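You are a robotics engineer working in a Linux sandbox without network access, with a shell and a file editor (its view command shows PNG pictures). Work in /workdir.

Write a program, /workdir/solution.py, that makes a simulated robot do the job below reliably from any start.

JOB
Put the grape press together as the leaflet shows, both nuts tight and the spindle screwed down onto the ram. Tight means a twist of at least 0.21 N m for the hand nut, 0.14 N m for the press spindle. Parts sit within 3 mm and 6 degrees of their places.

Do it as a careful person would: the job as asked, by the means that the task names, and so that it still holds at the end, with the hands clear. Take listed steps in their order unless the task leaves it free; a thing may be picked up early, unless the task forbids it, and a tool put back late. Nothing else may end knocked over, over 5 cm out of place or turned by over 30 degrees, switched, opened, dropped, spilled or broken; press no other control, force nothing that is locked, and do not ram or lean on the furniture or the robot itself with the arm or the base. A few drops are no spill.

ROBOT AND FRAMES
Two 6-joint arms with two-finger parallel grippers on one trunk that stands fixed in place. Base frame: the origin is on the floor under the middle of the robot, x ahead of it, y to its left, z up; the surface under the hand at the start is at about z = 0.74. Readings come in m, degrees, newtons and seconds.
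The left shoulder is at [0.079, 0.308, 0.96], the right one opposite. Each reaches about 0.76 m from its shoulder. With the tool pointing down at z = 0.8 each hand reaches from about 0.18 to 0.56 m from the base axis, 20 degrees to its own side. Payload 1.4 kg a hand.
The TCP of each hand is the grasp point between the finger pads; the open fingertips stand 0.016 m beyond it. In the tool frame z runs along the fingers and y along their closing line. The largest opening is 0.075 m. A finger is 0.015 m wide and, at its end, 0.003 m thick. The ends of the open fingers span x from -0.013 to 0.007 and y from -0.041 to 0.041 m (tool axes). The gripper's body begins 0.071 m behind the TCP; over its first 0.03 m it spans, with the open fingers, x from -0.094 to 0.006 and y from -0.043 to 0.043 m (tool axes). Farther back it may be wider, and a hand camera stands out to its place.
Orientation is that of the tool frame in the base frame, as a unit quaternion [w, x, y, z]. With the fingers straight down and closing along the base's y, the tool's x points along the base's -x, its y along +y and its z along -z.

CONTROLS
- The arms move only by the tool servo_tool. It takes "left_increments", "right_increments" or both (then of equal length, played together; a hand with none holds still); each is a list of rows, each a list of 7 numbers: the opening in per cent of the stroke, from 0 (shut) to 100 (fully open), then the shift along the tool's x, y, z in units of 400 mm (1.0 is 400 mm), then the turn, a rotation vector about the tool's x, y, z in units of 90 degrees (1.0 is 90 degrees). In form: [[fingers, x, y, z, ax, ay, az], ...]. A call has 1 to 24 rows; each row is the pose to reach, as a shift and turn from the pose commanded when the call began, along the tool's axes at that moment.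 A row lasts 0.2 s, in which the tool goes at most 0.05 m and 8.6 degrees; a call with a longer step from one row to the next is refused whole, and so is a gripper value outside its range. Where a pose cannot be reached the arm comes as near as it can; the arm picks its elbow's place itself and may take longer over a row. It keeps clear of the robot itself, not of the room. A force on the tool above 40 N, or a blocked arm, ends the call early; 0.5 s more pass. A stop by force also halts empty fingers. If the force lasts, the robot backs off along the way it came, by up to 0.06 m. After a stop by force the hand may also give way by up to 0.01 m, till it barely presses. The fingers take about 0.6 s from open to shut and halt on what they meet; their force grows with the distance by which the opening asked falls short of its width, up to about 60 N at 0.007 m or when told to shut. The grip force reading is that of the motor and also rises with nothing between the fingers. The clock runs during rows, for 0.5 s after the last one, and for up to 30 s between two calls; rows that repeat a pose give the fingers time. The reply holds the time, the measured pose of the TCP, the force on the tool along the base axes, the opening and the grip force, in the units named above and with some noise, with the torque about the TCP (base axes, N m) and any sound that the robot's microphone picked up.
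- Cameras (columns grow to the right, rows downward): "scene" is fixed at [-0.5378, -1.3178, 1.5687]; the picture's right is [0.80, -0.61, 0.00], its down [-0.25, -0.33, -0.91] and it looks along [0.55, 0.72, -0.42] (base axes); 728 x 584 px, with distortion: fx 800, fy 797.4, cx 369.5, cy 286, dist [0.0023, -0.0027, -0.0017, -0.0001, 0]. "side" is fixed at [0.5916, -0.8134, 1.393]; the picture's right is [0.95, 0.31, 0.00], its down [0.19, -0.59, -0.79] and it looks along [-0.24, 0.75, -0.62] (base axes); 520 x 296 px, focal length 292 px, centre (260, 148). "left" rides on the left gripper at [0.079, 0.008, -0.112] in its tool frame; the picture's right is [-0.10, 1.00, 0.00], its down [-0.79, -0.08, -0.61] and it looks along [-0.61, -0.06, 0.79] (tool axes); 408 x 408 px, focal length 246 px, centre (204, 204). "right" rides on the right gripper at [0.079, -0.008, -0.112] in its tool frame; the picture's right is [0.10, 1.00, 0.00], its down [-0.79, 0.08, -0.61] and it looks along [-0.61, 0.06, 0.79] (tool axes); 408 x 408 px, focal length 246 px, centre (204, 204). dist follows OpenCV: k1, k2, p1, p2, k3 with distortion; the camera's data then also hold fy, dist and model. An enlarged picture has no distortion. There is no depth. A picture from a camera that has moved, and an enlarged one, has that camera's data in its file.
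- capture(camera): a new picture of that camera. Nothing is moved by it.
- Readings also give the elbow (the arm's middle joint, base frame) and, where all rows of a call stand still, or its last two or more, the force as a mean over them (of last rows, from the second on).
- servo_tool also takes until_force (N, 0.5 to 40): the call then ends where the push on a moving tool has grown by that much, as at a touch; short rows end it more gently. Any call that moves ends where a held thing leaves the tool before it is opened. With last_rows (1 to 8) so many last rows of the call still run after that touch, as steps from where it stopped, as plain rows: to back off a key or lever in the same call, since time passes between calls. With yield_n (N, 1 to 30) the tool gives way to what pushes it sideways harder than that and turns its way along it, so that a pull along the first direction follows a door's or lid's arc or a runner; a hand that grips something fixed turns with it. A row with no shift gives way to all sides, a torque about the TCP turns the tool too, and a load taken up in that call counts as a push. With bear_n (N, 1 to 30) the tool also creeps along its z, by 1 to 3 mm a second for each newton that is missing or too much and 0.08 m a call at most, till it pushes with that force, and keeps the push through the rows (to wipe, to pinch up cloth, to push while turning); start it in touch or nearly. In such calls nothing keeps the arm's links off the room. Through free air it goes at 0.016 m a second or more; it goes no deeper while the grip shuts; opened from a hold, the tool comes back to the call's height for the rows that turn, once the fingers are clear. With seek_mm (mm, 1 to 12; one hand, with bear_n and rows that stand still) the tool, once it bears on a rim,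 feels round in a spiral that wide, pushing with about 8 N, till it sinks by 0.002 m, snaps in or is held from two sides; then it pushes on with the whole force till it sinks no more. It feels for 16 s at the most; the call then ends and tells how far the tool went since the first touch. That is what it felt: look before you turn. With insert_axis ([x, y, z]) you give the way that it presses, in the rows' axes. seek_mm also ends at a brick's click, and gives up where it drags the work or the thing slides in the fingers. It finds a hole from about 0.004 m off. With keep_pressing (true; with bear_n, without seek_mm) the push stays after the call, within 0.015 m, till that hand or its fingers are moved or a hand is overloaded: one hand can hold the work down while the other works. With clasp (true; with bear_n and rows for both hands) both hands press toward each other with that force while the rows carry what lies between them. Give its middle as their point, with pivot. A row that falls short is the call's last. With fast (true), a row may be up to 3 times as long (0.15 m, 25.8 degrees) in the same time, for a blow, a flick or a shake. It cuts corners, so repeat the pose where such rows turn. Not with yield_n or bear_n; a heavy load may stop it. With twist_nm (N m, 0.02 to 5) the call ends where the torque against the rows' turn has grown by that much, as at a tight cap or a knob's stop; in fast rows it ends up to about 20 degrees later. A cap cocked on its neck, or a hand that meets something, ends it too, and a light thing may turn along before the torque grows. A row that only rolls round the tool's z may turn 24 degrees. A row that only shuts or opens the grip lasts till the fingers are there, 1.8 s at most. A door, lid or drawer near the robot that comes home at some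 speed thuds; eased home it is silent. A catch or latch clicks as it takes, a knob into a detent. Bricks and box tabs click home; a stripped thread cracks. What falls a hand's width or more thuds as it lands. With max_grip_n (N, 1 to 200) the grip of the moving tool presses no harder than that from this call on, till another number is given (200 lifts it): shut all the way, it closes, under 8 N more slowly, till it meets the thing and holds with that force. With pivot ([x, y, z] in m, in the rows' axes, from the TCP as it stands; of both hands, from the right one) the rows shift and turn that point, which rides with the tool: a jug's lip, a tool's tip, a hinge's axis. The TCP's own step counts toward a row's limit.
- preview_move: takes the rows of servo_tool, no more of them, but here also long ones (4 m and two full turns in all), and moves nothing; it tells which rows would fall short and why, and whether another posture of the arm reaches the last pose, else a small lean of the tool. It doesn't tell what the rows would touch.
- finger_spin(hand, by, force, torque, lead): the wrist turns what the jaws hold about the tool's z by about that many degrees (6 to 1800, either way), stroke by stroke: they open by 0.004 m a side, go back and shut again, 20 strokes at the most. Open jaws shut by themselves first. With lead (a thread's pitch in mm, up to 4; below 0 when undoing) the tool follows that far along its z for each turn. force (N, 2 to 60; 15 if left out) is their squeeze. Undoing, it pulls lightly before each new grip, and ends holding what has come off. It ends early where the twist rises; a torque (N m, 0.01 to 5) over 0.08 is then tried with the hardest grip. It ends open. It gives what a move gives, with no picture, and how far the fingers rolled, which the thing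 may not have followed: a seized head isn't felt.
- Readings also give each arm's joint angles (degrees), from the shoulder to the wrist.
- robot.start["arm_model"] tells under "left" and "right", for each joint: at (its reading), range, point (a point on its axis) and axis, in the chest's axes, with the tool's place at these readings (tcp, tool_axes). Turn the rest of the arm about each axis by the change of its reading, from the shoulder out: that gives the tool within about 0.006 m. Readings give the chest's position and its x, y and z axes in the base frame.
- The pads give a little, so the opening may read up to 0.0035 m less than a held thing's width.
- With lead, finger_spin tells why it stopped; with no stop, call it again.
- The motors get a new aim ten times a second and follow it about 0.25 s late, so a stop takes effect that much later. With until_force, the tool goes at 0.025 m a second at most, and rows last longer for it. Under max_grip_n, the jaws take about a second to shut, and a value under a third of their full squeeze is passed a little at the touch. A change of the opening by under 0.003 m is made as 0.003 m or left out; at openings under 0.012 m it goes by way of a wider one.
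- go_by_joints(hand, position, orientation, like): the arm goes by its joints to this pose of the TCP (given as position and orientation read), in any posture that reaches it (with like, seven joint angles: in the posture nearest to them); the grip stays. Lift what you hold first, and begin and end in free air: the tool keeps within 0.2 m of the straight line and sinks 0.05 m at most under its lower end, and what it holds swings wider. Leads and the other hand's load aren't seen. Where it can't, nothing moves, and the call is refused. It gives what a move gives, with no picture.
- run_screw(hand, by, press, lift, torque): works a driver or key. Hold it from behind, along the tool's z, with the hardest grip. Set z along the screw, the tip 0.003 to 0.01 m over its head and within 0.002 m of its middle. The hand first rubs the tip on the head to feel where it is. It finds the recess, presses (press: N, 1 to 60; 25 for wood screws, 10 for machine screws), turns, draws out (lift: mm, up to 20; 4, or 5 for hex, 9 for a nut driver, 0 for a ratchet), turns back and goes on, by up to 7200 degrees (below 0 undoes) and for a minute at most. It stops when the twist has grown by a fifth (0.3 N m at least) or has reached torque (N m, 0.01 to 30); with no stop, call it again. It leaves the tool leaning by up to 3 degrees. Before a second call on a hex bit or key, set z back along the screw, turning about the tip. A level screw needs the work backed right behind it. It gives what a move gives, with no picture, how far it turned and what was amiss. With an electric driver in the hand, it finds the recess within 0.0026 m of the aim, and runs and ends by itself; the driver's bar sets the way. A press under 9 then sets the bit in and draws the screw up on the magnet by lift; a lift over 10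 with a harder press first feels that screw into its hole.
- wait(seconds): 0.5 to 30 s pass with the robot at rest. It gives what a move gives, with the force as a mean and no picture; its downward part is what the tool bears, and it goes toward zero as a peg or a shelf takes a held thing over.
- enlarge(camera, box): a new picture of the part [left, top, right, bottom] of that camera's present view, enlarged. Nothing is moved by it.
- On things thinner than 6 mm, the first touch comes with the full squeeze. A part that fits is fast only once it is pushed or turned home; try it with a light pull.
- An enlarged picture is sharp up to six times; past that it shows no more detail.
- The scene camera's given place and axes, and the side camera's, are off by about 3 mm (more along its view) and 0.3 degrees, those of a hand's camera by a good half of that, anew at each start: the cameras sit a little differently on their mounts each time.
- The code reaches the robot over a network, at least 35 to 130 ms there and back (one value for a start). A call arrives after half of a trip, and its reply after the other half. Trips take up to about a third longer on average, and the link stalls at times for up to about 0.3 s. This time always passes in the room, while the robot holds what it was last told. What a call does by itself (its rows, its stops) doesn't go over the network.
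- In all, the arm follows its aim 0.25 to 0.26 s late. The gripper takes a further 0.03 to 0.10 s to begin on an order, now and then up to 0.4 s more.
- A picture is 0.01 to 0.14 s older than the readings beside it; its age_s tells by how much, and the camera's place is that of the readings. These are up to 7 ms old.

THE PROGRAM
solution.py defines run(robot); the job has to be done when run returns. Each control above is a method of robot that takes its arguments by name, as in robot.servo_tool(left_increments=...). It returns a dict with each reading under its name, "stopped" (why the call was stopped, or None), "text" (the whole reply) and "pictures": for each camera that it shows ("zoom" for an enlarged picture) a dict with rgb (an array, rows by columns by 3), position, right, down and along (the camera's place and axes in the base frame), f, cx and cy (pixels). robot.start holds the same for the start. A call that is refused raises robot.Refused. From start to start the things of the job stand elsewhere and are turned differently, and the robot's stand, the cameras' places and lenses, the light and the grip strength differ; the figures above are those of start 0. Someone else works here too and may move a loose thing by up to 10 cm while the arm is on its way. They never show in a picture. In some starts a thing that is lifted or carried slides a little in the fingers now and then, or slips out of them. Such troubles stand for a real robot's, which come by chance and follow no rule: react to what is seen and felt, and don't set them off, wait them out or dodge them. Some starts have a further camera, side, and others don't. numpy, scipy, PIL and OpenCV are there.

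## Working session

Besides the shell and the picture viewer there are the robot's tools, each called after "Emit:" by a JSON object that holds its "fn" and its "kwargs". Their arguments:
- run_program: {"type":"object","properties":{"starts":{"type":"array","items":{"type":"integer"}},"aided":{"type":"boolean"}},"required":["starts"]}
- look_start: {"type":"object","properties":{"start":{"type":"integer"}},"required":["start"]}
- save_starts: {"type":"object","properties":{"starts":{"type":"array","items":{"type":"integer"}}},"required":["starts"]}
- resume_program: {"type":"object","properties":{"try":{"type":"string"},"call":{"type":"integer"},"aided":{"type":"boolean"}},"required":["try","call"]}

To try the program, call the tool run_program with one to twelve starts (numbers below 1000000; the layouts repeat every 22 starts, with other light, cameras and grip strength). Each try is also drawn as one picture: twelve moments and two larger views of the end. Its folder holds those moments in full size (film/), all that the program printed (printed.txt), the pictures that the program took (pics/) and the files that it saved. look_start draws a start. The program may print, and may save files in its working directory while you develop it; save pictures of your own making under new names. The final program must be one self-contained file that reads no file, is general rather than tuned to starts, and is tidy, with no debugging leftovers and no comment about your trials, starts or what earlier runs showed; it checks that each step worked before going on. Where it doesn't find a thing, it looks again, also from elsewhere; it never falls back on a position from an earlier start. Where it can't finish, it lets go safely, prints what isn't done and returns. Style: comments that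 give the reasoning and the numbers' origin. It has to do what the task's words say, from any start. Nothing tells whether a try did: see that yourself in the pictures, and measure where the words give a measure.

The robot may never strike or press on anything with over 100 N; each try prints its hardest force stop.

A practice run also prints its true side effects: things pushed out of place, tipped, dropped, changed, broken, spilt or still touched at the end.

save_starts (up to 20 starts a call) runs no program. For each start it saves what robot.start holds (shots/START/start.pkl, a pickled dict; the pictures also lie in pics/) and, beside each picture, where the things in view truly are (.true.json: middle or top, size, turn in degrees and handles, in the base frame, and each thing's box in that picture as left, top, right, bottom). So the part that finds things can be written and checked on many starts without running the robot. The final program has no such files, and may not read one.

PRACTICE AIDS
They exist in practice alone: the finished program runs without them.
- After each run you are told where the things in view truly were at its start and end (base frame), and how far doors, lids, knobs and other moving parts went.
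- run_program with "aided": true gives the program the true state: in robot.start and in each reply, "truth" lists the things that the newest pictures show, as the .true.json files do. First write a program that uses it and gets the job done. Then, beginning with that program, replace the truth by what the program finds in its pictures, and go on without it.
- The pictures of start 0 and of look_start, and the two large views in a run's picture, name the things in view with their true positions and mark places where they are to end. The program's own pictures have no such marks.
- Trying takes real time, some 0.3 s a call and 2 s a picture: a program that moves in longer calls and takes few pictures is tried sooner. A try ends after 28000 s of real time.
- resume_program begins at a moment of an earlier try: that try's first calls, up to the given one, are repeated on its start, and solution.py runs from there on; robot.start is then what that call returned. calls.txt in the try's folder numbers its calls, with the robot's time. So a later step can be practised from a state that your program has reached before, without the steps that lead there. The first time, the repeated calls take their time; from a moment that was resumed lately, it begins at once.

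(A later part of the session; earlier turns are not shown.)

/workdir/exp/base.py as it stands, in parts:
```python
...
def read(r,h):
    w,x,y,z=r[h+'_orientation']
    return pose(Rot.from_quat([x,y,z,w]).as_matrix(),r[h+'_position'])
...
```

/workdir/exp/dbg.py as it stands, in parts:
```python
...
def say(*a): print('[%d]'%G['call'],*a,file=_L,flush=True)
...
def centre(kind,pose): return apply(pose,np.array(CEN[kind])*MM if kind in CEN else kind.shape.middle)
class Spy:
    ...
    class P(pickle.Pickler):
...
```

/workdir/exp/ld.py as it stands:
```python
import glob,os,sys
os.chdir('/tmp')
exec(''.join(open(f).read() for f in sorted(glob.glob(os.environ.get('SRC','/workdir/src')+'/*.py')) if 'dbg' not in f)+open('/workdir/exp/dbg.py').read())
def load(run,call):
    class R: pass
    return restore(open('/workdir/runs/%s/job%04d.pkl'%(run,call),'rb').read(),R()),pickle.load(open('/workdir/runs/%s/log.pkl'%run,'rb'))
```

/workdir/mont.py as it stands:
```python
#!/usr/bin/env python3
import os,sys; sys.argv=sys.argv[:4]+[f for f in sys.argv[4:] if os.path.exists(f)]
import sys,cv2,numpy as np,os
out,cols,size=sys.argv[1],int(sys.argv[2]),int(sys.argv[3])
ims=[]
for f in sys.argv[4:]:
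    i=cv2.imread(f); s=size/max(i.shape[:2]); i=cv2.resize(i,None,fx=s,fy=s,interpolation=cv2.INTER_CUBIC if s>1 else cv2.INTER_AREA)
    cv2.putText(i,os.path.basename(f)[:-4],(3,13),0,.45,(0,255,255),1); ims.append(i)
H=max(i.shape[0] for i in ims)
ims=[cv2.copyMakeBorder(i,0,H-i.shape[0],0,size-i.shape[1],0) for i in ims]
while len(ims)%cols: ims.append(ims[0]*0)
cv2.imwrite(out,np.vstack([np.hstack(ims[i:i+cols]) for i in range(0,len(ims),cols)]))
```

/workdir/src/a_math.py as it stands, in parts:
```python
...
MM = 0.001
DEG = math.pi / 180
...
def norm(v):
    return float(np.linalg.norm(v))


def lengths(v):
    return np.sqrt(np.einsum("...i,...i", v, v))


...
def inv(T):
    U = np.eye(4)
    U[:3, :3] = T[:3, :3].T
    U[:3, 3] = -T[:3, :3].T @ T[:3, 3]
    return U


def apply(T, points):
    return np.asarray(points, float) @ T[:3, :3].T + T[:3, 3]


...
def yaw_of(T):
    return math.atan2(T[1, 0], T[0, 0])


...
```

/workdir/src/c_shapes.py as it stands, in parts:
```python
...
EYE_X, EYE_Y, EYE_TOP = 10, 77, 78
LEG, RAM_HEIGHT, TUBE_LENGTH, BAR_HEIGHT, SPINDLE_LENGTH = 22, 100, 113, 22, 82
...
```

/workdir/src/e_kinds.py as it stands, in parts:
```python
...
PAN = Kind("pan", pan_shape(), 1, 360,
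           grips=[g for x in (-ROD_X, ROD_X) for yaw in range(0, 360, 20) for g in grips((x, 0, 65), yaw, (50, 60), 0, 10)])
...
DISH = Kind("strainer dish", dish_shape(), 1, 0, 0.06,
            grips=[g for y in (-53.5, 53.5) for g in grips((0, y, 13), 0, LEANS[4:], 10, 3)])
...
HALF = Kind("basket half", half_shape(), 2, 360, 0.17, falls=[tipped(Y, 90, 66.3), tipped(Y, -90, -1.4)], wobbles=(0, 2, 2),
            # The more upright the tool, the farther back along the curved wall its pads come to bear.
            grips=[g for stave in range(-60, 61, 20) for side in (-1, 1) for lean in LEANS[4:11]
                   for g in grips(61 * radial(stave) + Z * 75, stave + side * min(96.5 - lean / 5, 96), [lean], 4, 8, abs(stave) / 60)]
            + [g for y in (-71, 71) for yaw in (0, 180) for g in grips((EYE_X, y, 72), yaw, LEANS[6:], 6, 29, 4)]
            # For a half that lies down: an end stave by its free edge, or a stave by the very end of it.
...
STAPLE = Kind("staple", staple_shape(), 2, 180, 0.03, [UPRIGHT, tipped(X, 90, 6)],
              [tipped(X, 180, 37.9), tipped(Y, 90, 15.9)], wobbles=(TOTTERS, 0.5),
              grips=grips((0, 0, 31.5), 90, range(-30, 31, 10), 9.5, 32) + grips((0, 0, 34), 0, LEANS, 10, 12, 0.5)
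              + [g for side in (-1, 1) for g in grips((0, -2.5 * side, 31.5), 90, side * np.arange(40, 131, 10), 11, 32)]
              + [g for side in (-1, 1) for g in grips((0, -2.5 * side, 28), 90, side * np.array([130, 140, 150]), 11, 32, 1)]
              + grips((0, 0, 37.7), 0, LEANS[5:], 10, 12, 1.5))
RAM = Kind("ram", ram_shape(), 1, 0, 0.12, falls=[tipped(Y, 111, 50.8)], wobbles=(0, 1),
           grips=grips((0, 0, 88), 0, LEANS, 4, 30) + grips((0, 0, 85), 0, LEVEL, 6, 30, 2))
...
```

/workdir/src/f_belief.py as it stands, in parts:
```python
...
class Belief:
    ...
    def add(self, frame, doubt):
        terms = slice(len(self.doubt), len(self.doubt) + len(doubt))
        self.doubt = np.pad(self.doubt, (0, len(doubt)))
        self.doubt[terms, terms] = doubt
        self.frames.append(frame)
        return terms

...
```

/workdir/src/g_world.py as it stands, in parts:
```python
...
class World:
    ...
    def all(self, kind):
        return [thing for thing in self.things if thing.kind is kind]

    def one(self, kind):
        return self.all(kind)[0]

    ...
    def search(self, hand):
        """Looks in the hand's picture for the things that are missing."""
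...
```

```bash
cd /workdir && python3 - <<'EOF'
import json,glob
f=sorted(glob.glob('shots/2/pics/*true.json'))[0:4]
seen=set()
for g in f:
    d=json.load(open(g)); d=d['things'] if isinstance(d,dict) else d
    for t in d:
        if t['name'] not in seen and t['name'] in('basket half','brass staple','press pan','strainer dish','press ram'): seen.add(t['name']); print(t)
EOF
grep -n "def hole" -A8 src/c_shapes.py; grep -n "PUT.*staple pan\|lower\|GOAL ram\|DISH" runs/039_start51/say.txt | head -20; awk '/GOAL staple/{f=1} /GOAL ram/{f=0} f' runs/039_start51/say.txt | cut -c1-230
```

```text
{'name': 'press pan', 'centre': [0.551, 0.171, 0.825], 'size': [0.244, 0.208, 0.17], 'yaw': 174.0, 'tilt': 0, 'foot_top_z': [0.74, 0.91], 'box': [0, 228, 88, 379]}
{'name': 'strainer dish', 'centre': [0.402, 0.399, 0.748], 'size': [0.11, 0.11, 0.017], 'yaw': 86.0, 'tilt': 0, 'foot_top_z': [0.74, 0.757], 'box': [142, 175, 194, 233]}
{'name': 'basket half', 'centre': [0.608, 0.452, 0.782], 'size': [0.063, 0.17, 0.085], 'yaw': -78.0, 'tilt': 0, 'foot_top_z': [0.74, 0.825], 'box': [190, 252, 229, 319]}
{'name': 'brass staple', 'centre': [0.702, -0.055, 0.759], 'size': [0.032, 0.012, 0.038], 'yaw': -62.0, 'tilt': 0, 'foot_top_z': [0.74, 0.778], 'box': [4, 311, 21, 329]}
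{'name': 'press ram', 'centre': [0.444, -0.02, 0.79], 'size': [0.098, 0.098, 0.1], 'yaw': -171.0, 'tilt': 0, 'foot_top_z': [0.74, 0.84]}
62:    def hole(self, x, y, z, radius, face=UP):
63-        self.arc((x, y, z), radius, face, face)
64-
65-    def solid(self, stuff, low, high, ring=(0, 0, 0, ENDLESS)):
66-        self.solids.append([*low, *high, *ring, stuff])
67-
68-    def ring(self, stuff, x, y, inner, outer, bottom, top, from_x=-ENDLESS):
69-        self.solid(stuff, (max(x - outer, from_x), y - outer, bottom), (x + outer, y + outer, top), (x, y, inner, outer))
70-
137:[249] DISH True 1.3 2.8 1.1
156:[273] DISH False 1.2 1.2 1.2
171:[295] PUT right staple pan [342.2  -2.3 809.1] t=498
180:[313]    lower True (-2.4 -0.3 -1.7|-0.2 0.4 -0.3)
195:[340] PUT right staple pan [323.4 149.9 808.5] t=544
205:[364]    lower True (0.8 0.3 0.8|0.1 -0.1 -0.1)
210:[372] DISH False 1.2 1.3 1.4
212:[372] GOAL ram
261:[457]    lower True (0.5 0.3 -0.1|-0.0 -0.1 0.1)
284:[497]    lower True (0.3 -0.9 0.2|-0.1 0.1 0.1)
308:[534]    lower True (-0.7 1.4 0.6|-0.0 0.1 0.2)
329:[580]    lower False (-1.9 -0.0 20.4|-0.5 0.5 -0.2)
337:[599]    lower True (-0.6 -0.2 0.0|-0.0 0.2 0.1)
364:[647]    lower True (-0.3 2.2 -0.7|0.2 -0.3 0.2)
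434:[820]    lower True (0.4 -1.6 -1.6|-0.3 -0.1 -0.1)
508:[992]    lower True (0.5 -1.0 3.3|0.7 -0.3 -0.3)
[273] GOAL staple
[273] SURVEY missing []
[275]    travel 2 (-0.2 -1.0 1.0|0.7 -0.2 -0.2)
[275] PICK right staple at [ 391.6 -351.6  758.8] cost 0.0 t=477
[277]    travel 2 (-2.1 -0.8 -1.3|-0.2 0.4 -0.1)
[279]   study stap ok 1.00/0.94/0.99 d0.7, z:stap ok 1.00/0.96/0.98 d0.1 tilt0
[280]    settle (0.4 0.6 0.9|0.1 -0.2 0.0) 0 (0.4 0.6 0.9|0.1 -0.2 0.0)
[282]   study stap ok 1.00/0.94/0.98 d0.2, z:stap ok 1.00/0.97/0.98 d0.2 tilt0
[282]    settle (1.0 0.3 1.5|0.0 -0.2 0.0) 0 (1.0 0.3 1.5|0.0 -0.2 0.0)
[291]    creep [ 0. -0. 32.] 9 lag 0.2 (-0.0 -0.3 0.2|0.1 0.1 -0.2)
[291]    settle (0.0 0.3 -0.2|-0.1 -0.1 0.2) 0 (0.0 0.3 -0.2|-0.1 -0.1 0.2)
[295]   study stap ok 0.72/1.00/0.98 d0.8, z:stap ok 0.72/1.00/0.98 d0.1 tilt0
[295]  held (0.6 -0.0 0.7|0.5 -0.3 179.9) open 31.0 tilt 0
[295] PUT right staple pan [342.2  -2.3 809.1] t=498
[297]    travel 2 (-1.9 0.5 -2.1|0.2 0.8 -0.5)
[299]   study pan ok 0.63/0.88/0.98 d5.0, stap ok 0.72/0.98/0.85 d0.3, z:pan ok 0.25/0.92/0.92 d0.1, z:stap ok 0.72/0.98/0.98 d0.2 miss(-0.0 3.2 46.1|-0.2 -0.5 -1.2) err[-0.2 -0.3 -2.3] t0
[300]    settle (-0.7 -0.3 2.5|-0.1 -0.0 0.2) 0 (-0.7 -0.3 2.5|-0.1 -0.0 0.2)
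[302]   study pan ok 0.64/0.90/0.98 d0.3, stap ok 0.72/1.00/0.90 d0.1, z:pan ok 0.25/0.91/0.96 d0.1, z:stap ok 0.72/0.98/0.98 d0.1 miss(-0.1 -0.3 29.9|-0.1 0.1 -0.5) err[-0.3  0.1 -2.4] t1
[305]    creep [0. 0. 8.] 3 lag 0.4 (0.4 -0.6 0.4|-0.2 -0.3 -0.3)
[307]   study pan ok 0.63/0.88/0.98 d0.5, stap ok 0.72/0.99/0.95 d0.0, z:pan ok 0.25/0.89/0.97 d0.1, z:stap ok 0.72/0.99/0.98 d0.1 miss(0.2 0.1 25.1|0.3 0.2 -0.4) err[-0.6 -0.2 -2.3] t1
[310]    creep [ 0.   0.  10.8] 3 lag 0.1 (0.4 -0.6 0.1|0.1 -0.0 -0.2)
[313]    creep [0. 0. 6.] 2 lag -0.7 (-2.4 -0.3 -0.7|-0.2 0.4 -0.3)
[313]    lower True (-2.4 -0.3 -1.7|-0.2 0.4 -0.3)
[318]   study pan ok 0.57/0.92/0.99 d0.1, stap ok 0.56/0.97/0.99 d0.9, z:pan ok 0.22/0.91/0.96 d0.1, z:stap ok 0.56/0.97/0.97 d0.2 miss(1.9 -0.7 -1.5|0.1 -1.0 0.1) err[-0.2 -0.9 -2.9] t0
[319] SURVEY missing []
[319] GOAL staple
[319] SURVEY missing []
[319] PICK right staple at [527.9 -32.  758.3] cost 1.8 t=523
[321]    travel 2 (1.0 0.7 0.6|-0.0 -0.4 -0.2)
[323]   study stap ok 1.00/0.91/0.99 d0.1, z:stap ok 1.00/0.93/0.99 d0.2 tilt0
[324]    settle (-0.2 -0.2 -0.5|-0.1 0.0 -0.4) 0 (-0.2 -0.2 -0.5|-0.1 0.0 -0.4)
[326]   study stap ok 1.00/0.96/0.99 d0.1, z:stap ok 1.00/0.94/0.99 d0.2 tilt0
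[326]    settle (-0.5 -0.3 -1.1|-0.2 0.1 -0.1) 0 (-0.5 -0.3 -1.1|-0.2 0.1 -0.1)
[335]    creep [-12.9  -9.4  27.7] 9 lag -0.0 (-2.0 -1.2 -1.3|-0.2 0.2 -0.1)
[336]    settle (2.0 1.2 1.3|0.2 -0.2 0.1) 1 (0.7 -0.1 0.9|0.1 -0.4 -0.4)
[340]   study stap ok 0.67/0.96/0.99 d0.5, z:stap ok 0.68/0.98/0.99 d0.2 tilt2
[340]  held (0.5 0.1 0.6|1.3 0.3 -0.5) open 10.9 tilt 29
[340] PUT right staple pan [323.4 149.9 808.5] t=544
[342]    travel 2 (-0.2 -1.1 0.2|0.1 -0.1 -0.4)
[344]   study pan no 0.14/0.66/0.94 d0.0, stap ok 0.67/0.96/0.99 d0.2, z:pan ok 0.01/1.00/0.82 d0.1, z:stap ok 0.67/1.00/0.98 d0.2 miss(1.0 -2.2 48.7|-0.3 -0.8 0.4) err[-2.2 -0.6  0.3] t1
[345]    settle (-1.8 0.7 2.9|-0.2 0.4 0.5) 0 (-1.8 0.7 2.9|-0.2 0.4 0.5)
[347]   study pan ok 0.14/0.92/0.89 d0.5, stap ok 0.68/0.96/0.99 d0.1, z:pan ok 0.02/0.83/0.70 d0.0, z:stap ok 0.67/1.00/0.97 d0.2 miss(1.4 0.1 29.9|-0.0 -0.6 0.1) err[-1.4 -0.4 -0.5] t0
[350]    creep [0. 0. 8.] 3 lag 0.4 (-0.3 0.7 0.4|0.2 0.2 0.1)
[352]   study pan ok 0.15/0.93/0.96 d0.2, stap ok 0.68/0.92/0.99 d0.1, z:pan ok 0.03/0.95/0.83 d0.1, z:stap ok 0.68/0.94/0.98 d0.1 miss(0.2 1.4 24.5|-0.0 -0.1 -0.2) err[-0.7 -0.6 -0.9] t1
[358]    settle (0.2 -1.5 0.5|0.0 0.1 0.2) 6 (-0.5 0.5 0.1|-0.1 -0.0 -0.0)
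[361]    creep [ 0.   0.  10.8] 3 lag -1.9 (-0.6 -1.4 -1.9|-0.1 0.1 -0.0)
[364]    creep [0. 0. 6.] 2 lag 1.8 (0.8 0.3 1.8|0.1 -0.1 -0.1)
[364]    lower True (0.8 0.3 0.8|0.1 -0.1 -0.1)
[369]   study pan ok 0.19/0.91/0.89 d1.6, stap ok 0.76/0.97/0.96 d0.6, z:pan ok 0.05/0.95/0.91 d0.1, z:stap ok 0.76/1.00/0.91 d0.3 miss(1.0 0.6 1.0|-0.3 -0.7 0.4) err[-1.8 -0.1 -0.4] t0
[369] SURVEY missing []
[370]    travel 1 (1.5 2.0 0.5|0.3 -0.5 -0.1)
[372]   study pan ok 0.31/0.95/0.98 d0.6, dish ok 1.00/1.00/0.96 d0.3, z:pan ok 0.07/0.82/0.93 d0.1, z:dish ok 1.00/1.00/0.93 d0.1 miss(-0.4 -1.1 -0.1|-0.0 -0.1 0.0) err[-0.3 -0.5 -0.6] t0
[372] DISH False 1.2 1.3 1.4
[372] SURVEY missing []
```

```bash
cd /workdir && export OMP_NUM_THREADS=1 OPENBLAS_NUM_THREADS=1 && cat > exp/stap2.py <<'EOF'
# est vs truth of halves and staples, at GOAL <what>
exec(open('/workdir/exp/ld.py').read())
import re
E={'h':[],'s':[],'d':[]}
for run in sys.argv[2:]:
    txt=open('/workdir/runs/%s/say.txt'%run).read(); m=re.search(r'\[(\d+)\] GOAL '+sys.argv[1],txt)
    if not m: continue
    call=int(m[1]); job,_=load(run,call); w=job.world; P=inv(w.one(PAN).pose)
    st,ev=pickle.load(open('/workdir/runs/%s/events.pkl'%run,'rb')); T={}
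    for e in ev:
        if e['call']>call: break
        for t in e['truth']:
            if t['name']=='press pan': a=np.radians(t['yaw']); R=np.array([[np.cos(a),-np.sin(a)],[np.sin(a),np.cos(a)]]); pan=np.array(t['centre'][:2])+R@[0,0.014],R,t['yaw']
        for t in e['truth']:
            if 'pan' not in dir(): break
            o=pan[1].T@(np.array(t['centre'][:2])-pan[0])*1000; z=t['centre'][2]; y=(t['yaw']-pan[2]+90)%180-90
            if t['name']=='brass staple' and abs(z-.828)<.0012 and np.hypot(*o)<90: T['s',np.sign(o[1])]=np.r_[o,y]
            if t['name']=='basket half' and abs(z-.795)<.0012 and np.hypot(*o)<45: T['h',np.sign(o[0])]=np.r_[o,y]
            if t['name']=='strainer dish' and abs(z-.761)<.0012 and np.hypot(*o)<45: T['d',0]=np.r_[o,0]
    out=[]
    for kind,k,ax in ((HALF,'h',0),(STAPLE,'s',1),(DISH,'d',0)):
        for t in w.all(kind):
            if not t.socket or t.root is not w.one(PAN): continue
            o=apply(P,centre(kind,t.pose))[:2]*1000; y=(yaw_of(P@t.pose)/DEG+90)%180-90; key=(k,np.sign(o[ax])*(k!='d'))
            if key in T:
                d=np.r_[o,y*(k!='d')]-T[key]; E[k].append(np.r_[d,key[1]]); out.append('%s%+d %s'%(k,key[1],' '.join('%4.1f'%x for x in d)))
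    print(run,' | '.join(sorted(out)))
for k,v in E.items():
    if v: v=np.array(v); print(k,'mean',v.mean(0).round(2),'signed',(v*v[:,3:]).mean(0).round(2),'std',np.round(v.std(0),2).tolist())
EOF
python3 exp/stap2.py ram $(ls runs | grep '^03[89]') 2>&1 | cut -c1-200; python3 exp/stap2.py staple $(ls runs | grep '^03[89]') 2>&1 | tail -2
```

```text
038_start44 d+0 -0.9  0.3 -0.0 | h+1 -1.0 -0.2 -0.3 | h-1 -0.5  0.1 -1.0 | s+1  1.1  0.8 -0.2 | s-1 -1.7  0.1 -0.8
038_start45 d+0 -0.4  0.9 -0.0 | h+1 -0.4  0.7  0.7 | h-1  0.6  0.7  0.3 | s+1  0.7  0.7  0.1 | s-1  0.2 -0.8  1.1
038_start46 d+0  0.4 -0.1  0.0 | h+1 -0.5 -0.7 -0.9 | h-1  0.5  0.4 -0.9 | s+1  1.0  0.2 -0.0 | s-1 -1.4 -0.8 -1.0
038_start49 d+0  0.4 -0.1 -0.0 | h+1  0.6  0.3  0.5 | h-1  1.2  0.4  0.2 | s+1  0.2  1.7  0.3 | s-1  2.2  0.1  0.2
038_start52 d+0  0.0 -0.1 -0.0 | h+1  0.1 -0.4  0.3 | h-1  1.0 -0.6 -0.4 | s+1  0.0  0.0  4.8 | s-1  0.5 -0.2  1.0
038_start54 d+0 -0.4 -0.2  0.0 | h+1 -1.4 -0.3 -0.9 | h-1 -0.0 -0.3  0.4 | s+1 -0.0  0.7 -0.5 | s-1 -1.0 -0.4 -0.0
038_start55 d+0  0.1 -0.0 -0.0 | h+1 -0.8 -0.3 -0.8 | h-1  0.5  0.6 -0.2 | s+1  0.1  1.2 -0.6 | s-1  0.3 -0.2 -0.8
038_start59 d+0 -0.8 -0.4  0.0 | h+1 -1.0  0.3  0.8 | h-1 -0.6 -0.7  0.4 | s+1 -1.4  0.8  0.9 | s-1  0.1 -0.6  0.2
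038_start61 d+0  0.5 -0.8 -0.0 | h+1 -0.1 -0.3 -0.3 | h-1  0.8  0.1  0.4 | s+1 -1.2  1.2  0.1 | s-1 -1.3 -1.9 -1.0
038_start62 d+0  0.4  0.8  0.0 | h+1 -0.3  0.5  0.8 | h-1  0.7  0.1  0.4 | s+1  0.4  1.6  0.4 | s-1  0.5  0.5  0.6
038_start63 d+0 -0.0  0.6 -0.0 | h+1 -0.6  0.2 -0.9 | h-1  0.5  0.2 -0.3 | s+1  1.0  2.2 -0.7 | s-1 -1.2  0.4 -0.2
039_start47 d+0 -0.8  0.3  0.0 | h+1 -0.8  0.6 -0.1 | h-1 -0.6  0.2  0.3 | s+1  0.0  1.7 -0.9 | s-1 -2.5  0.6  0.3
039_start48 d+0 -0.2  0.9 -0.0 | h+1  0.4  1.2  0.2 | h-1  1.0  1.0 -0.1 | s+1  0.3 -0.5  0.1 | s-1 -0.1 -1.4 -0.2
039_start50 d+0  0.2  0.3 -0.0 | h+1 -0.6 -0.3 -0.1 | h-1  0.8  0.2 -0.1 | s+1  0.8  2.4  0.0 | s-1  0.0  0.6 -1.5
039_start51 d+0 -0.3 -0.5 -0.0 | h+1 -0.5  0.2  0.8 | h-1  0.0 -0.2  0.4 | s+1 -0.9  0.4  1.2 | s-1  0.2 -2.0  0.8
039_start53 d+0 -0.2  0.3  0.0 | h+1 -0.0  0.5  0.2 | h-1  1.1 -0.1 -0.1 | s+1  0.0  0.6  0.7 | s-1  0.8 -0.1  1.0
039_start56 d+0  0.3 -0.5  0.0 | h+1 -0.5  0.1  1.2 | h-1  0.1 -0.4  0.4 | s+1 -0.5 -0.0  0.9 | s-1  0.4 -0.4  1.2
039_start57 d+0  0.2 -0.5  0.0 | h+1 -1.1 -0.5  0.0 | h-1  1.0 -0.9  1.3 | s+1  0.5 -0.3 -0.2 | s-1 -0.1 -0.9  0.1
039_start58 d+0  0.9 -0.5 -0.0 | h+1  0.1 -0.6 -0.3 | h-1  1.5 -0.1  0.2 | s+1  0.9  0.5 -0.1 | s-1  0.2 -0.4 -0.0
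039_start60 d+0  0.2 -0.0  0.0 | h+1 -0.3 -0.7  0.3 | h-1  1.2 -0.4  0.4 | s+1  0.1  0.7 -2.6 | s-1  0.4 -0.2  0.5
039_start67 d+0  0.0 -0.1  0.0 | h+1 -0.3  0.6 -0.4 | h-1  0.1 -0.2  0.6 | s+1 -0.2  0.4 -0.8 | s-1 -0.5 -0.3  0.0
039_start77 d+0  0.3  0.4  0.0 | h+1 -0.2  0.7 -0.5 | h-1  0.1  0.8 -0.7 | s+1  0.2  0.8  0.0 | s-1 -0.9  0.7  0.5
h mean [0.1 0.1 0.  0. ] signed [-0.5  0.  -0.   1. ] std [0.71, 0.5, 0.57, 1.0]
s mean [-0.   0.2  0.1  0. ] signed [0.2 0.6 0.  1. ] std [0.87, 0.93, 1.04, 1.0]
d mean [0. 0. 0. 0.] signed [0. 0. 0. 0.] std [0.46, 0.47, 0.0, 0.0]
h mean [ 0.1  0.1 -0.   0. ] signed [-0.3  0.  -0.1  1. ] std [0.6, 0.49, 0.6, 1.0]
d mean [0.1 0.  0.  0. ] signed [0. 0. 0. 0.] std [0.47, 0.42, 0.0, 0.0]
```

```bash
cd /workdir && export OMP_NUM_THREADS=1 OPENBLAS_NUM_THREADS=1 && cat > /tmp/q.py <<'EOF'
exec(open('/workdir/exp/ld.py').read())
import re
D=[]
for run in sys.argv[1:]:
    txt=open('/workdir/runs/%s/say.txt'%run).read(); m=re.search(r'\[(\d+)\] GOAL ram',txt)
    if not m: continue
    job,_=load(run,int(m[1])); w=job.world; P=inv(w.one(PAN).pose)
    eyes=np.vstack([apply(P@h.pose,np.array([(EYE_X,y,EYE_TOP) for y in (-76.5,76.5)])*MM) for h in w.all(HALF)])
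    legs=np.vstack([apply(P@s.pose,np.array([(x,0,LEG-3) for x in (-EYE_X,EYE_X)])*MM) for s in w.all(STAPLE)])
    o=[]
    for l in sorted(legs.tolist(),key=lambda l:(l[1]>0,l[0])):
        e=eyes[lengths(eyes-l).argmin()]; d=(l-e)[:2]*1000; D.append(np.r_[d,np.sign(l[1])]); o.append('%4.1f %4.1f'%tuple(d))
    print(run,' | '.join(o),' tilt',[round(math.acos(min(1,(P@s.pose)[2,2]))/DEG,1) for s in w.all(STAPLE)])
D=np.array(D); print(np.percentile(lengths(D[:,:2]),[25,50,75,90,100]).round(2).tolist(),(D[:,1]*D[:,2]).mean())
EOF
python3 /tmp/q.py $(ls runs | grep '^03[89]') 2>&1 | cut -c1-200; python3 mont.py mine/m.png 2 700 runs/039_start51/ov0272.jpg runs/039_start51/ov0273.jpg runs/039_start51/ov0307.jpg runs/039_start51/ov0371.jpg
```

```text
038_start44 -0.5  1.3 |  1.1  1.2 |  0.0  0.3 |  0.9  0.5  tilt [0.1, 0.2]
038_start45 -0.7 -1.6 | -1.0 -1.6 |  0.5  1.2 |  1.0  1.6  tilt [0.1, 0.0]
038_start46 -0.9 -0.5 | -1.2 -0.4 | -1.1 -1.2 | -1.4 -0.7  tilt [0.0, 0.1]
038_start49 -0.4 -0.8 |  0.1 -0.7 |  0.2  0.2 | -1.2  0.4  tilt [0.1, 0.2]
038_start52  1.9  0.8 |  1.9  0.9 | -0.7 -1.3 |  1.2 -0.6  tilt [0.1, 0.1]
038_start54  0.8 -0.9 |  2.0 -0.8 |  0.1  0.6 |  0.4  0.9  tilt [0.0, 0.1]
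038_start55 -0.8 -0.5 |  0.7 -0.3 | -1.3  0.8 | -1.5  0.8  tilt [0.1, 0.1]
038_start59  0.5  0.0 | -0.3 -0.2 | -0.5 -0.7 | -0.3 -0.3  tilt [0.1, 0.1]
038_start61 -1.5 -2.2 | -1.4 -2.5 | -1.2  2.0 | -0.4  2.1  tilt [0.2, 0.1]
038_start62 -0.9 -0.9 | -1.6 -0.8 |  0.3  2.0 |  0.8  1.3  tilt [0.1, 0.1]
038_start63  0.5 -0.1 | -1.0 -0.6 |  0.5 -0.2 |  0.1 -0.9  tilt [0.1, 0.0]
039_start47 -3.4  0.8 | -1.7  1.1 |  0.0  0.1 |  0.5 -0.1  tilt [0.2, 0.1]
039_start48  1.4 -2.4 | -0.8 -2.5 | -0.6 -0.7 |  0.7 -1.0  tilt [0.0, 0.1]
039_start50  0.1 -0.9 |  0.2 -1.1 |  0.2  1.4 |  0.4  1.0  tilt [0.1, 0.3]
039_start51 -1.2 -1.0 | -1.5 -1.0 |  1.1  1.6 |  2.0  1.4  tilt [0.2, 0.1]
039_start53 -0.2 -0.3 | -1.5 -0.1 | -1.2 -0.6 | -1.7 -0.5  tilt [0.1, 0.1]
039_start56 -0.6  0.2 |  0.8  0.0 | -0.1  1.0 |  0.7  0.7  tilt [0.1, 0.1]
039_start57 -3.2 -0.4 | -0.1 -1.0 |  0.2  0.6 |  0.0  0.6  tilt [0.1, 0.0]
039_start58  0.8 -0.8 |  0.8 -0.6 |  1.3  1.2 | -0.1  1.3  tilt [0.1, 0.1]
039_start60  1.2  0.3 |  1.7  0.6 |  0.4  0.6 |  0.6  0.2  tilt [0.1, 0.1]
039_start67 -1.0 -2.2 |  0.1 -2.2 | -1.1 -1.0 |  0.0 -1.7  tilt [0.1, 0.1]
039_start77  0.0 -0.1 | -1.2  0.4 |  1.5  0.5 |  0.9  0.9  tilt [0.1, 0.1]
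[0.9, 1.24, 1.78, 2.23, 3.46] 0.4575363767619157
```

View /workdir/mine/m.png

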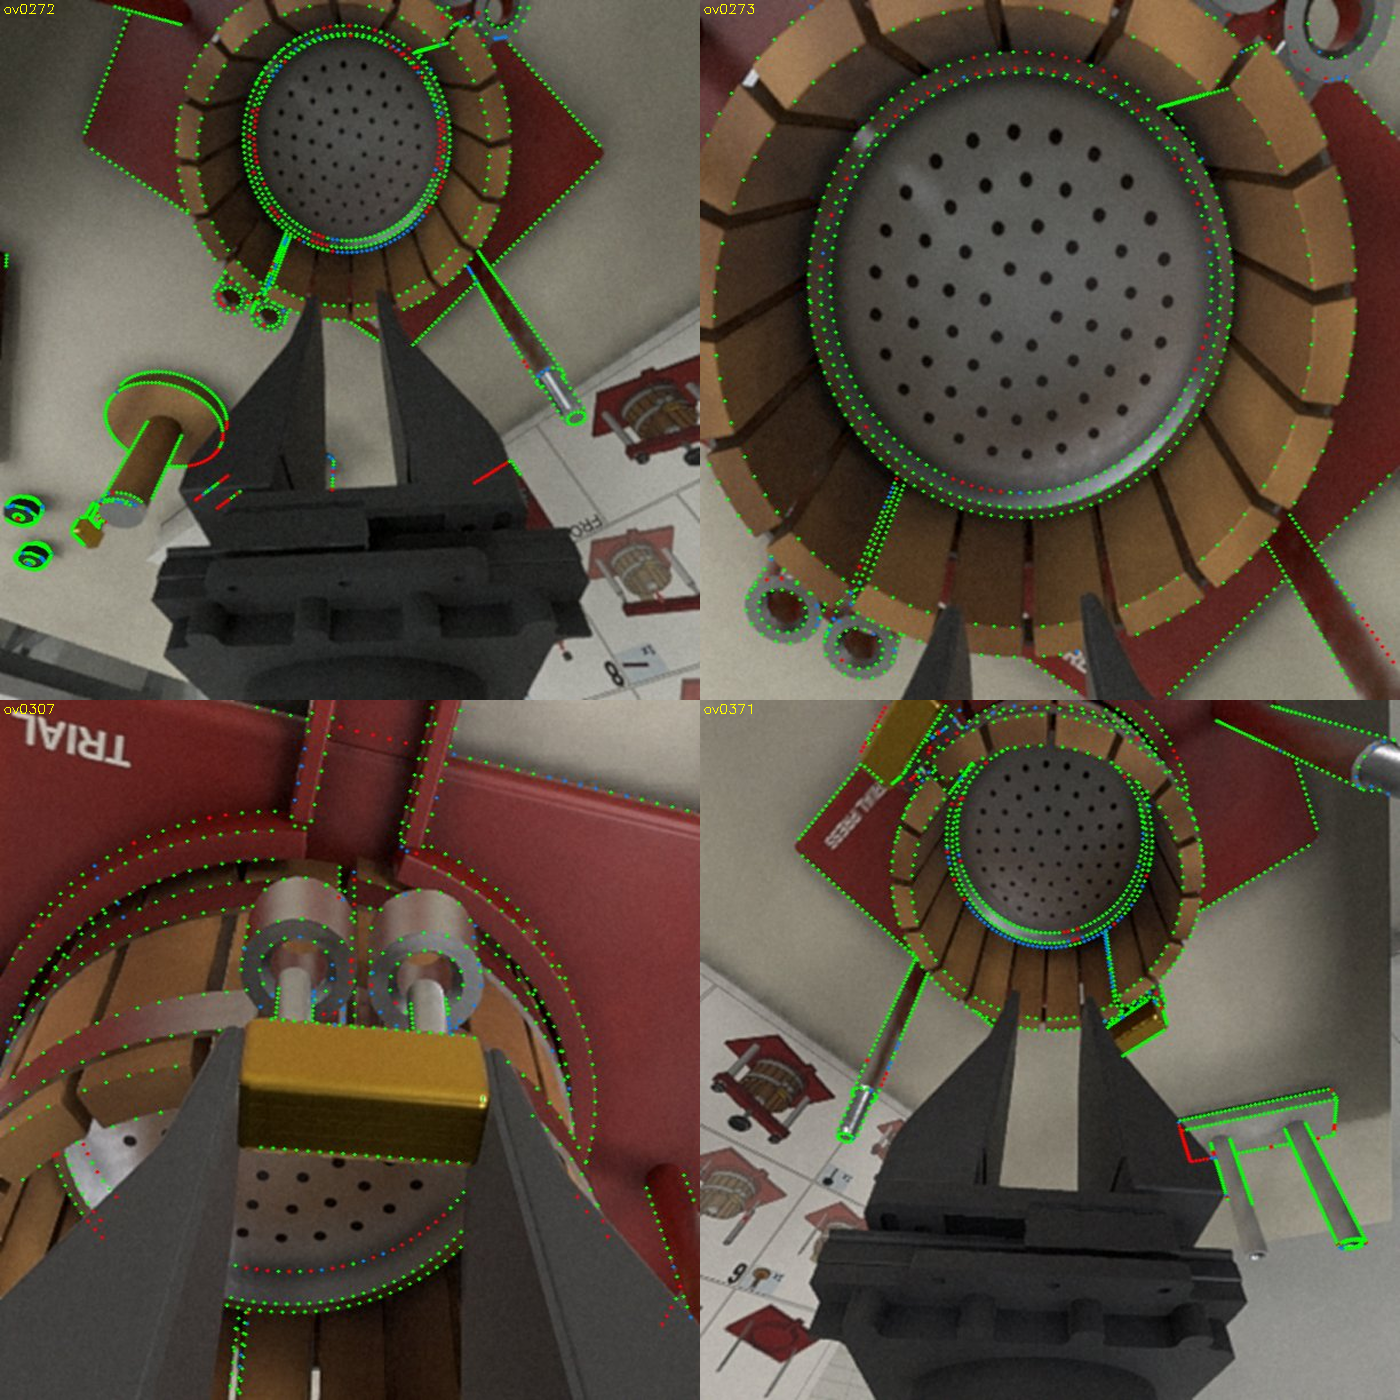

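```bash
cd /workdir && export OMP_NUM_THREADS=1 OPENBLAS_NUM_THREADS=1 && cat > /tmp/q.py <<'EOF'
exec(open('/workdir/exp/ld.py').read())
import re
D=[];F=[]
for run in sys.argv[1:]:
    txt=open('/workdir/runs/%s/say.txt'%run).read(); m=re.search(r'\[(\d+)\] GOAL spacer',txt); m2=re.search(r'\[(\d+)\] GOAL crossbar',txt)
    if not m or not m2: continue
    st,ev=pickle.load(open('/workdir/runs/%s/events.pkl'%run,'rb')); H=[]
    for e in ev:
        for t in e['truth']:
            if t['name']=='press pan': a=np.radians(t['yaw']); R=np.array([[np.cos(a),-np.sin(a)],[np.sin(a),np.cos(a)]]); pan=np.array(t['centre'][:2])+R@[0,0.014],R,t['yaw']
        for t in e['truth']:
            if t['name']=='press ram' and abs(t['centre'][2]-.806)<.0012 and 'pan' in dir():
                o=pan[1].T@(np.array(t['centre'][:2])-pan[0])*1000
                if norm(o)<10: H.append((e['call'],o))
    o=[]
    for mm in (m,m2):
        job,_=load(run,int(mm[1])); w=job.world; P=inv(w.one(PAN).pose); est=apply(P,w.one(RAM).middle)[:2]*1000
        tru=[v for c,v in H if c<=int(mm[1])][-1]; o.append('est %4.1f %4.1f tru %4.1f %4.1f'%(*est,*tru)); D.append(np.r_[est-tru,tru])
    print(run,' | '.join(o),'| end %4.1f %4.1f'%tuple(H[-1][1]),'puts',job.puts[job.steps[3][0]]); F.append(H[-1][1])
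D=np.array(D); print(D[::2].std(0).round(2).tolist(),D[1::2].std(0).round(2).tolist(),np.array(F).std(0).round(2).tolist())
EOF
python3 /tmp/q.py $(ls runs | grep '^03[89]') 2>&1 | cut -c1-200; sed -n '/^def dish_shape/,/^def sieve/p' src/c_shapes.py; grep -n "^FLOOR\|DISH_FLOOR" src/c_shapes.py | head -3
```

```text
038_start44 est  0.2  0.7 tru -0.3  1.0 | est -0.2  0.6 tru -0.3  1.0 | end -0.3  1.0 puts 1
038_start45 est  1.4 -0.9 tru  1.3 -1.0 | est  1.1 -1.0 tru  1.3 -1.0 | end  1.3 -1.0 puts 1
038_start46 est  1.3  0.6 tru  1.5  0.2 | est  0.6  0.6 tru  1.5  0.2 | end  1.5  0.2 puts 1
038_start49 est -0.0 -0.8 tru -1.6 -1.5 | est -0.6 -1.2 tru -1.6 -1.5 | end -1.4 -0.5 puts 1
038_start52 est -1.5 -0.5 tru -1.0 -0.0 | est -1.4 -0.4 tru -1.0 -0.0 | end -1.0 -0.0 puts 1
038_start54 est  1.6 -0.8 tru  1.7 -1.1 | est  1.4 -1.1 tru  1.7 -1.1 | end  1.7 -1.1 puts 1
038_start55 est  1.2 -0.8 tru  1.5 -1.0 | est  1.0 -1.1 tru  1.5 -1.0 | end  1.5 -1.0 puts 1
038_start59 est  0.4  0.4 tru  0.1  0.4 | est  0.1  0.1 tru  0.1  0.4 | end  0.1  0.4 puts 1
038_start61 est  0.0 -0.6 tru  0.0  1.0 | est -0.0 -0.6 tru  0.0  1.0 | end  0.0  1.0 puts 2
038_start62 est  0.7  1.8 tru -0.8  1.2 | est  0.1  1.5 tru -0.8  1.2 | end -0.5  2.1 puts 1
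038_start63 est  1.3 -1.6 tru  1.6 -1.9 | est  1.1 -1.7 tru  1.6 -1.9 | end  1.6 -1.9 puts 1
039_start47 est -1.0 -1.4 tru -1.0 -1.0 | est -0.8 -1.1 tru -1.0 -1.0 | end -1.0 -1.0 puts 1
039_start48 est  0.9  0.3 tru  0.7 -0.1 | est  0.4  0.3 tru  0.7 -0.1 | end  0.4  0.9 puts 1
039_start50 est -0.1  0.6 tru  0.0  1.0 | est  0.2  1.0 tru  0.0  1.0 | end  0.1  2.0 puts 2
039_start51 est -0.0 -1.4 tru  0.1 -0.8 | est  0.0 -0.8 tru  0.1 -0.8 | end  0.1 -0.8 puts 1
039_start53 est -2.0  0.1 tru -2.0  0.0 | est -1.3  0.3 tru -2.0  0.0 | end -2.0  0.0 puts 1
039_start56 est  0.7 -0.3 tru  1.1  1.0 | est  1.3  0.7 tru  1.1  1.0 | end  1.1  1.0 puts 1
039_start57 est -0.3  1.2 tru -0.9  1.3 | est -0.7  0.6 tru -0.9  1.3 | end -0.9  1.3 puts 1
039_start58 est  0.4  1.8 tru -0.3  2.0 | est  0.4  1.8 tru -0.3  2.0 | end  0.7  2.0 puts 1
039_start60 est  0.0  0.9 tru  0.1  1.3 | est  0.8  0.7 tru  0.1  1.3 | end  0.3  0.3 puts 1
039_start67 est  0.7  0.8 tru  1.4 -0.0 | est  1.1  0.3 tru  1.4 -0.0 | end  1.4 -0.0 puts 1
039_start77 est  1.0  0.7 tru  0.7  0.1 | est  0.8  0.2 tru  0.7  0.1 | end  0.7  0.1 puts 1
[0.56, 0.6, 1.08, 1.04] [0.5, 0.45, 1.08, 1.04] [1.05, 1.1]
def dish_shape():
    s = Shape(3)
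    s.cylinder(STEEL, 0, 0, 55, 0, 17, bore=52)
    s.arc(Z * 17, 52, IN, UP)
    s.arc(Z * DISH_FLOOR, 52, IN, IN)
    s.ring(STEEL, 0, 0, 0, 52, 0, DISH_FLOOR - 0.5)
    return s.done()


def sieve_shape():
173:FLOOR, ROD_X, ROD_TOP = 12, 100, 170
174:DISH_FLOOR, SIEVE_STEP, SIEVE_HOLE = 4, 10, 1.6
202:    s.arc(Z * DISH_FLOOR, 52, IN, IN)
```

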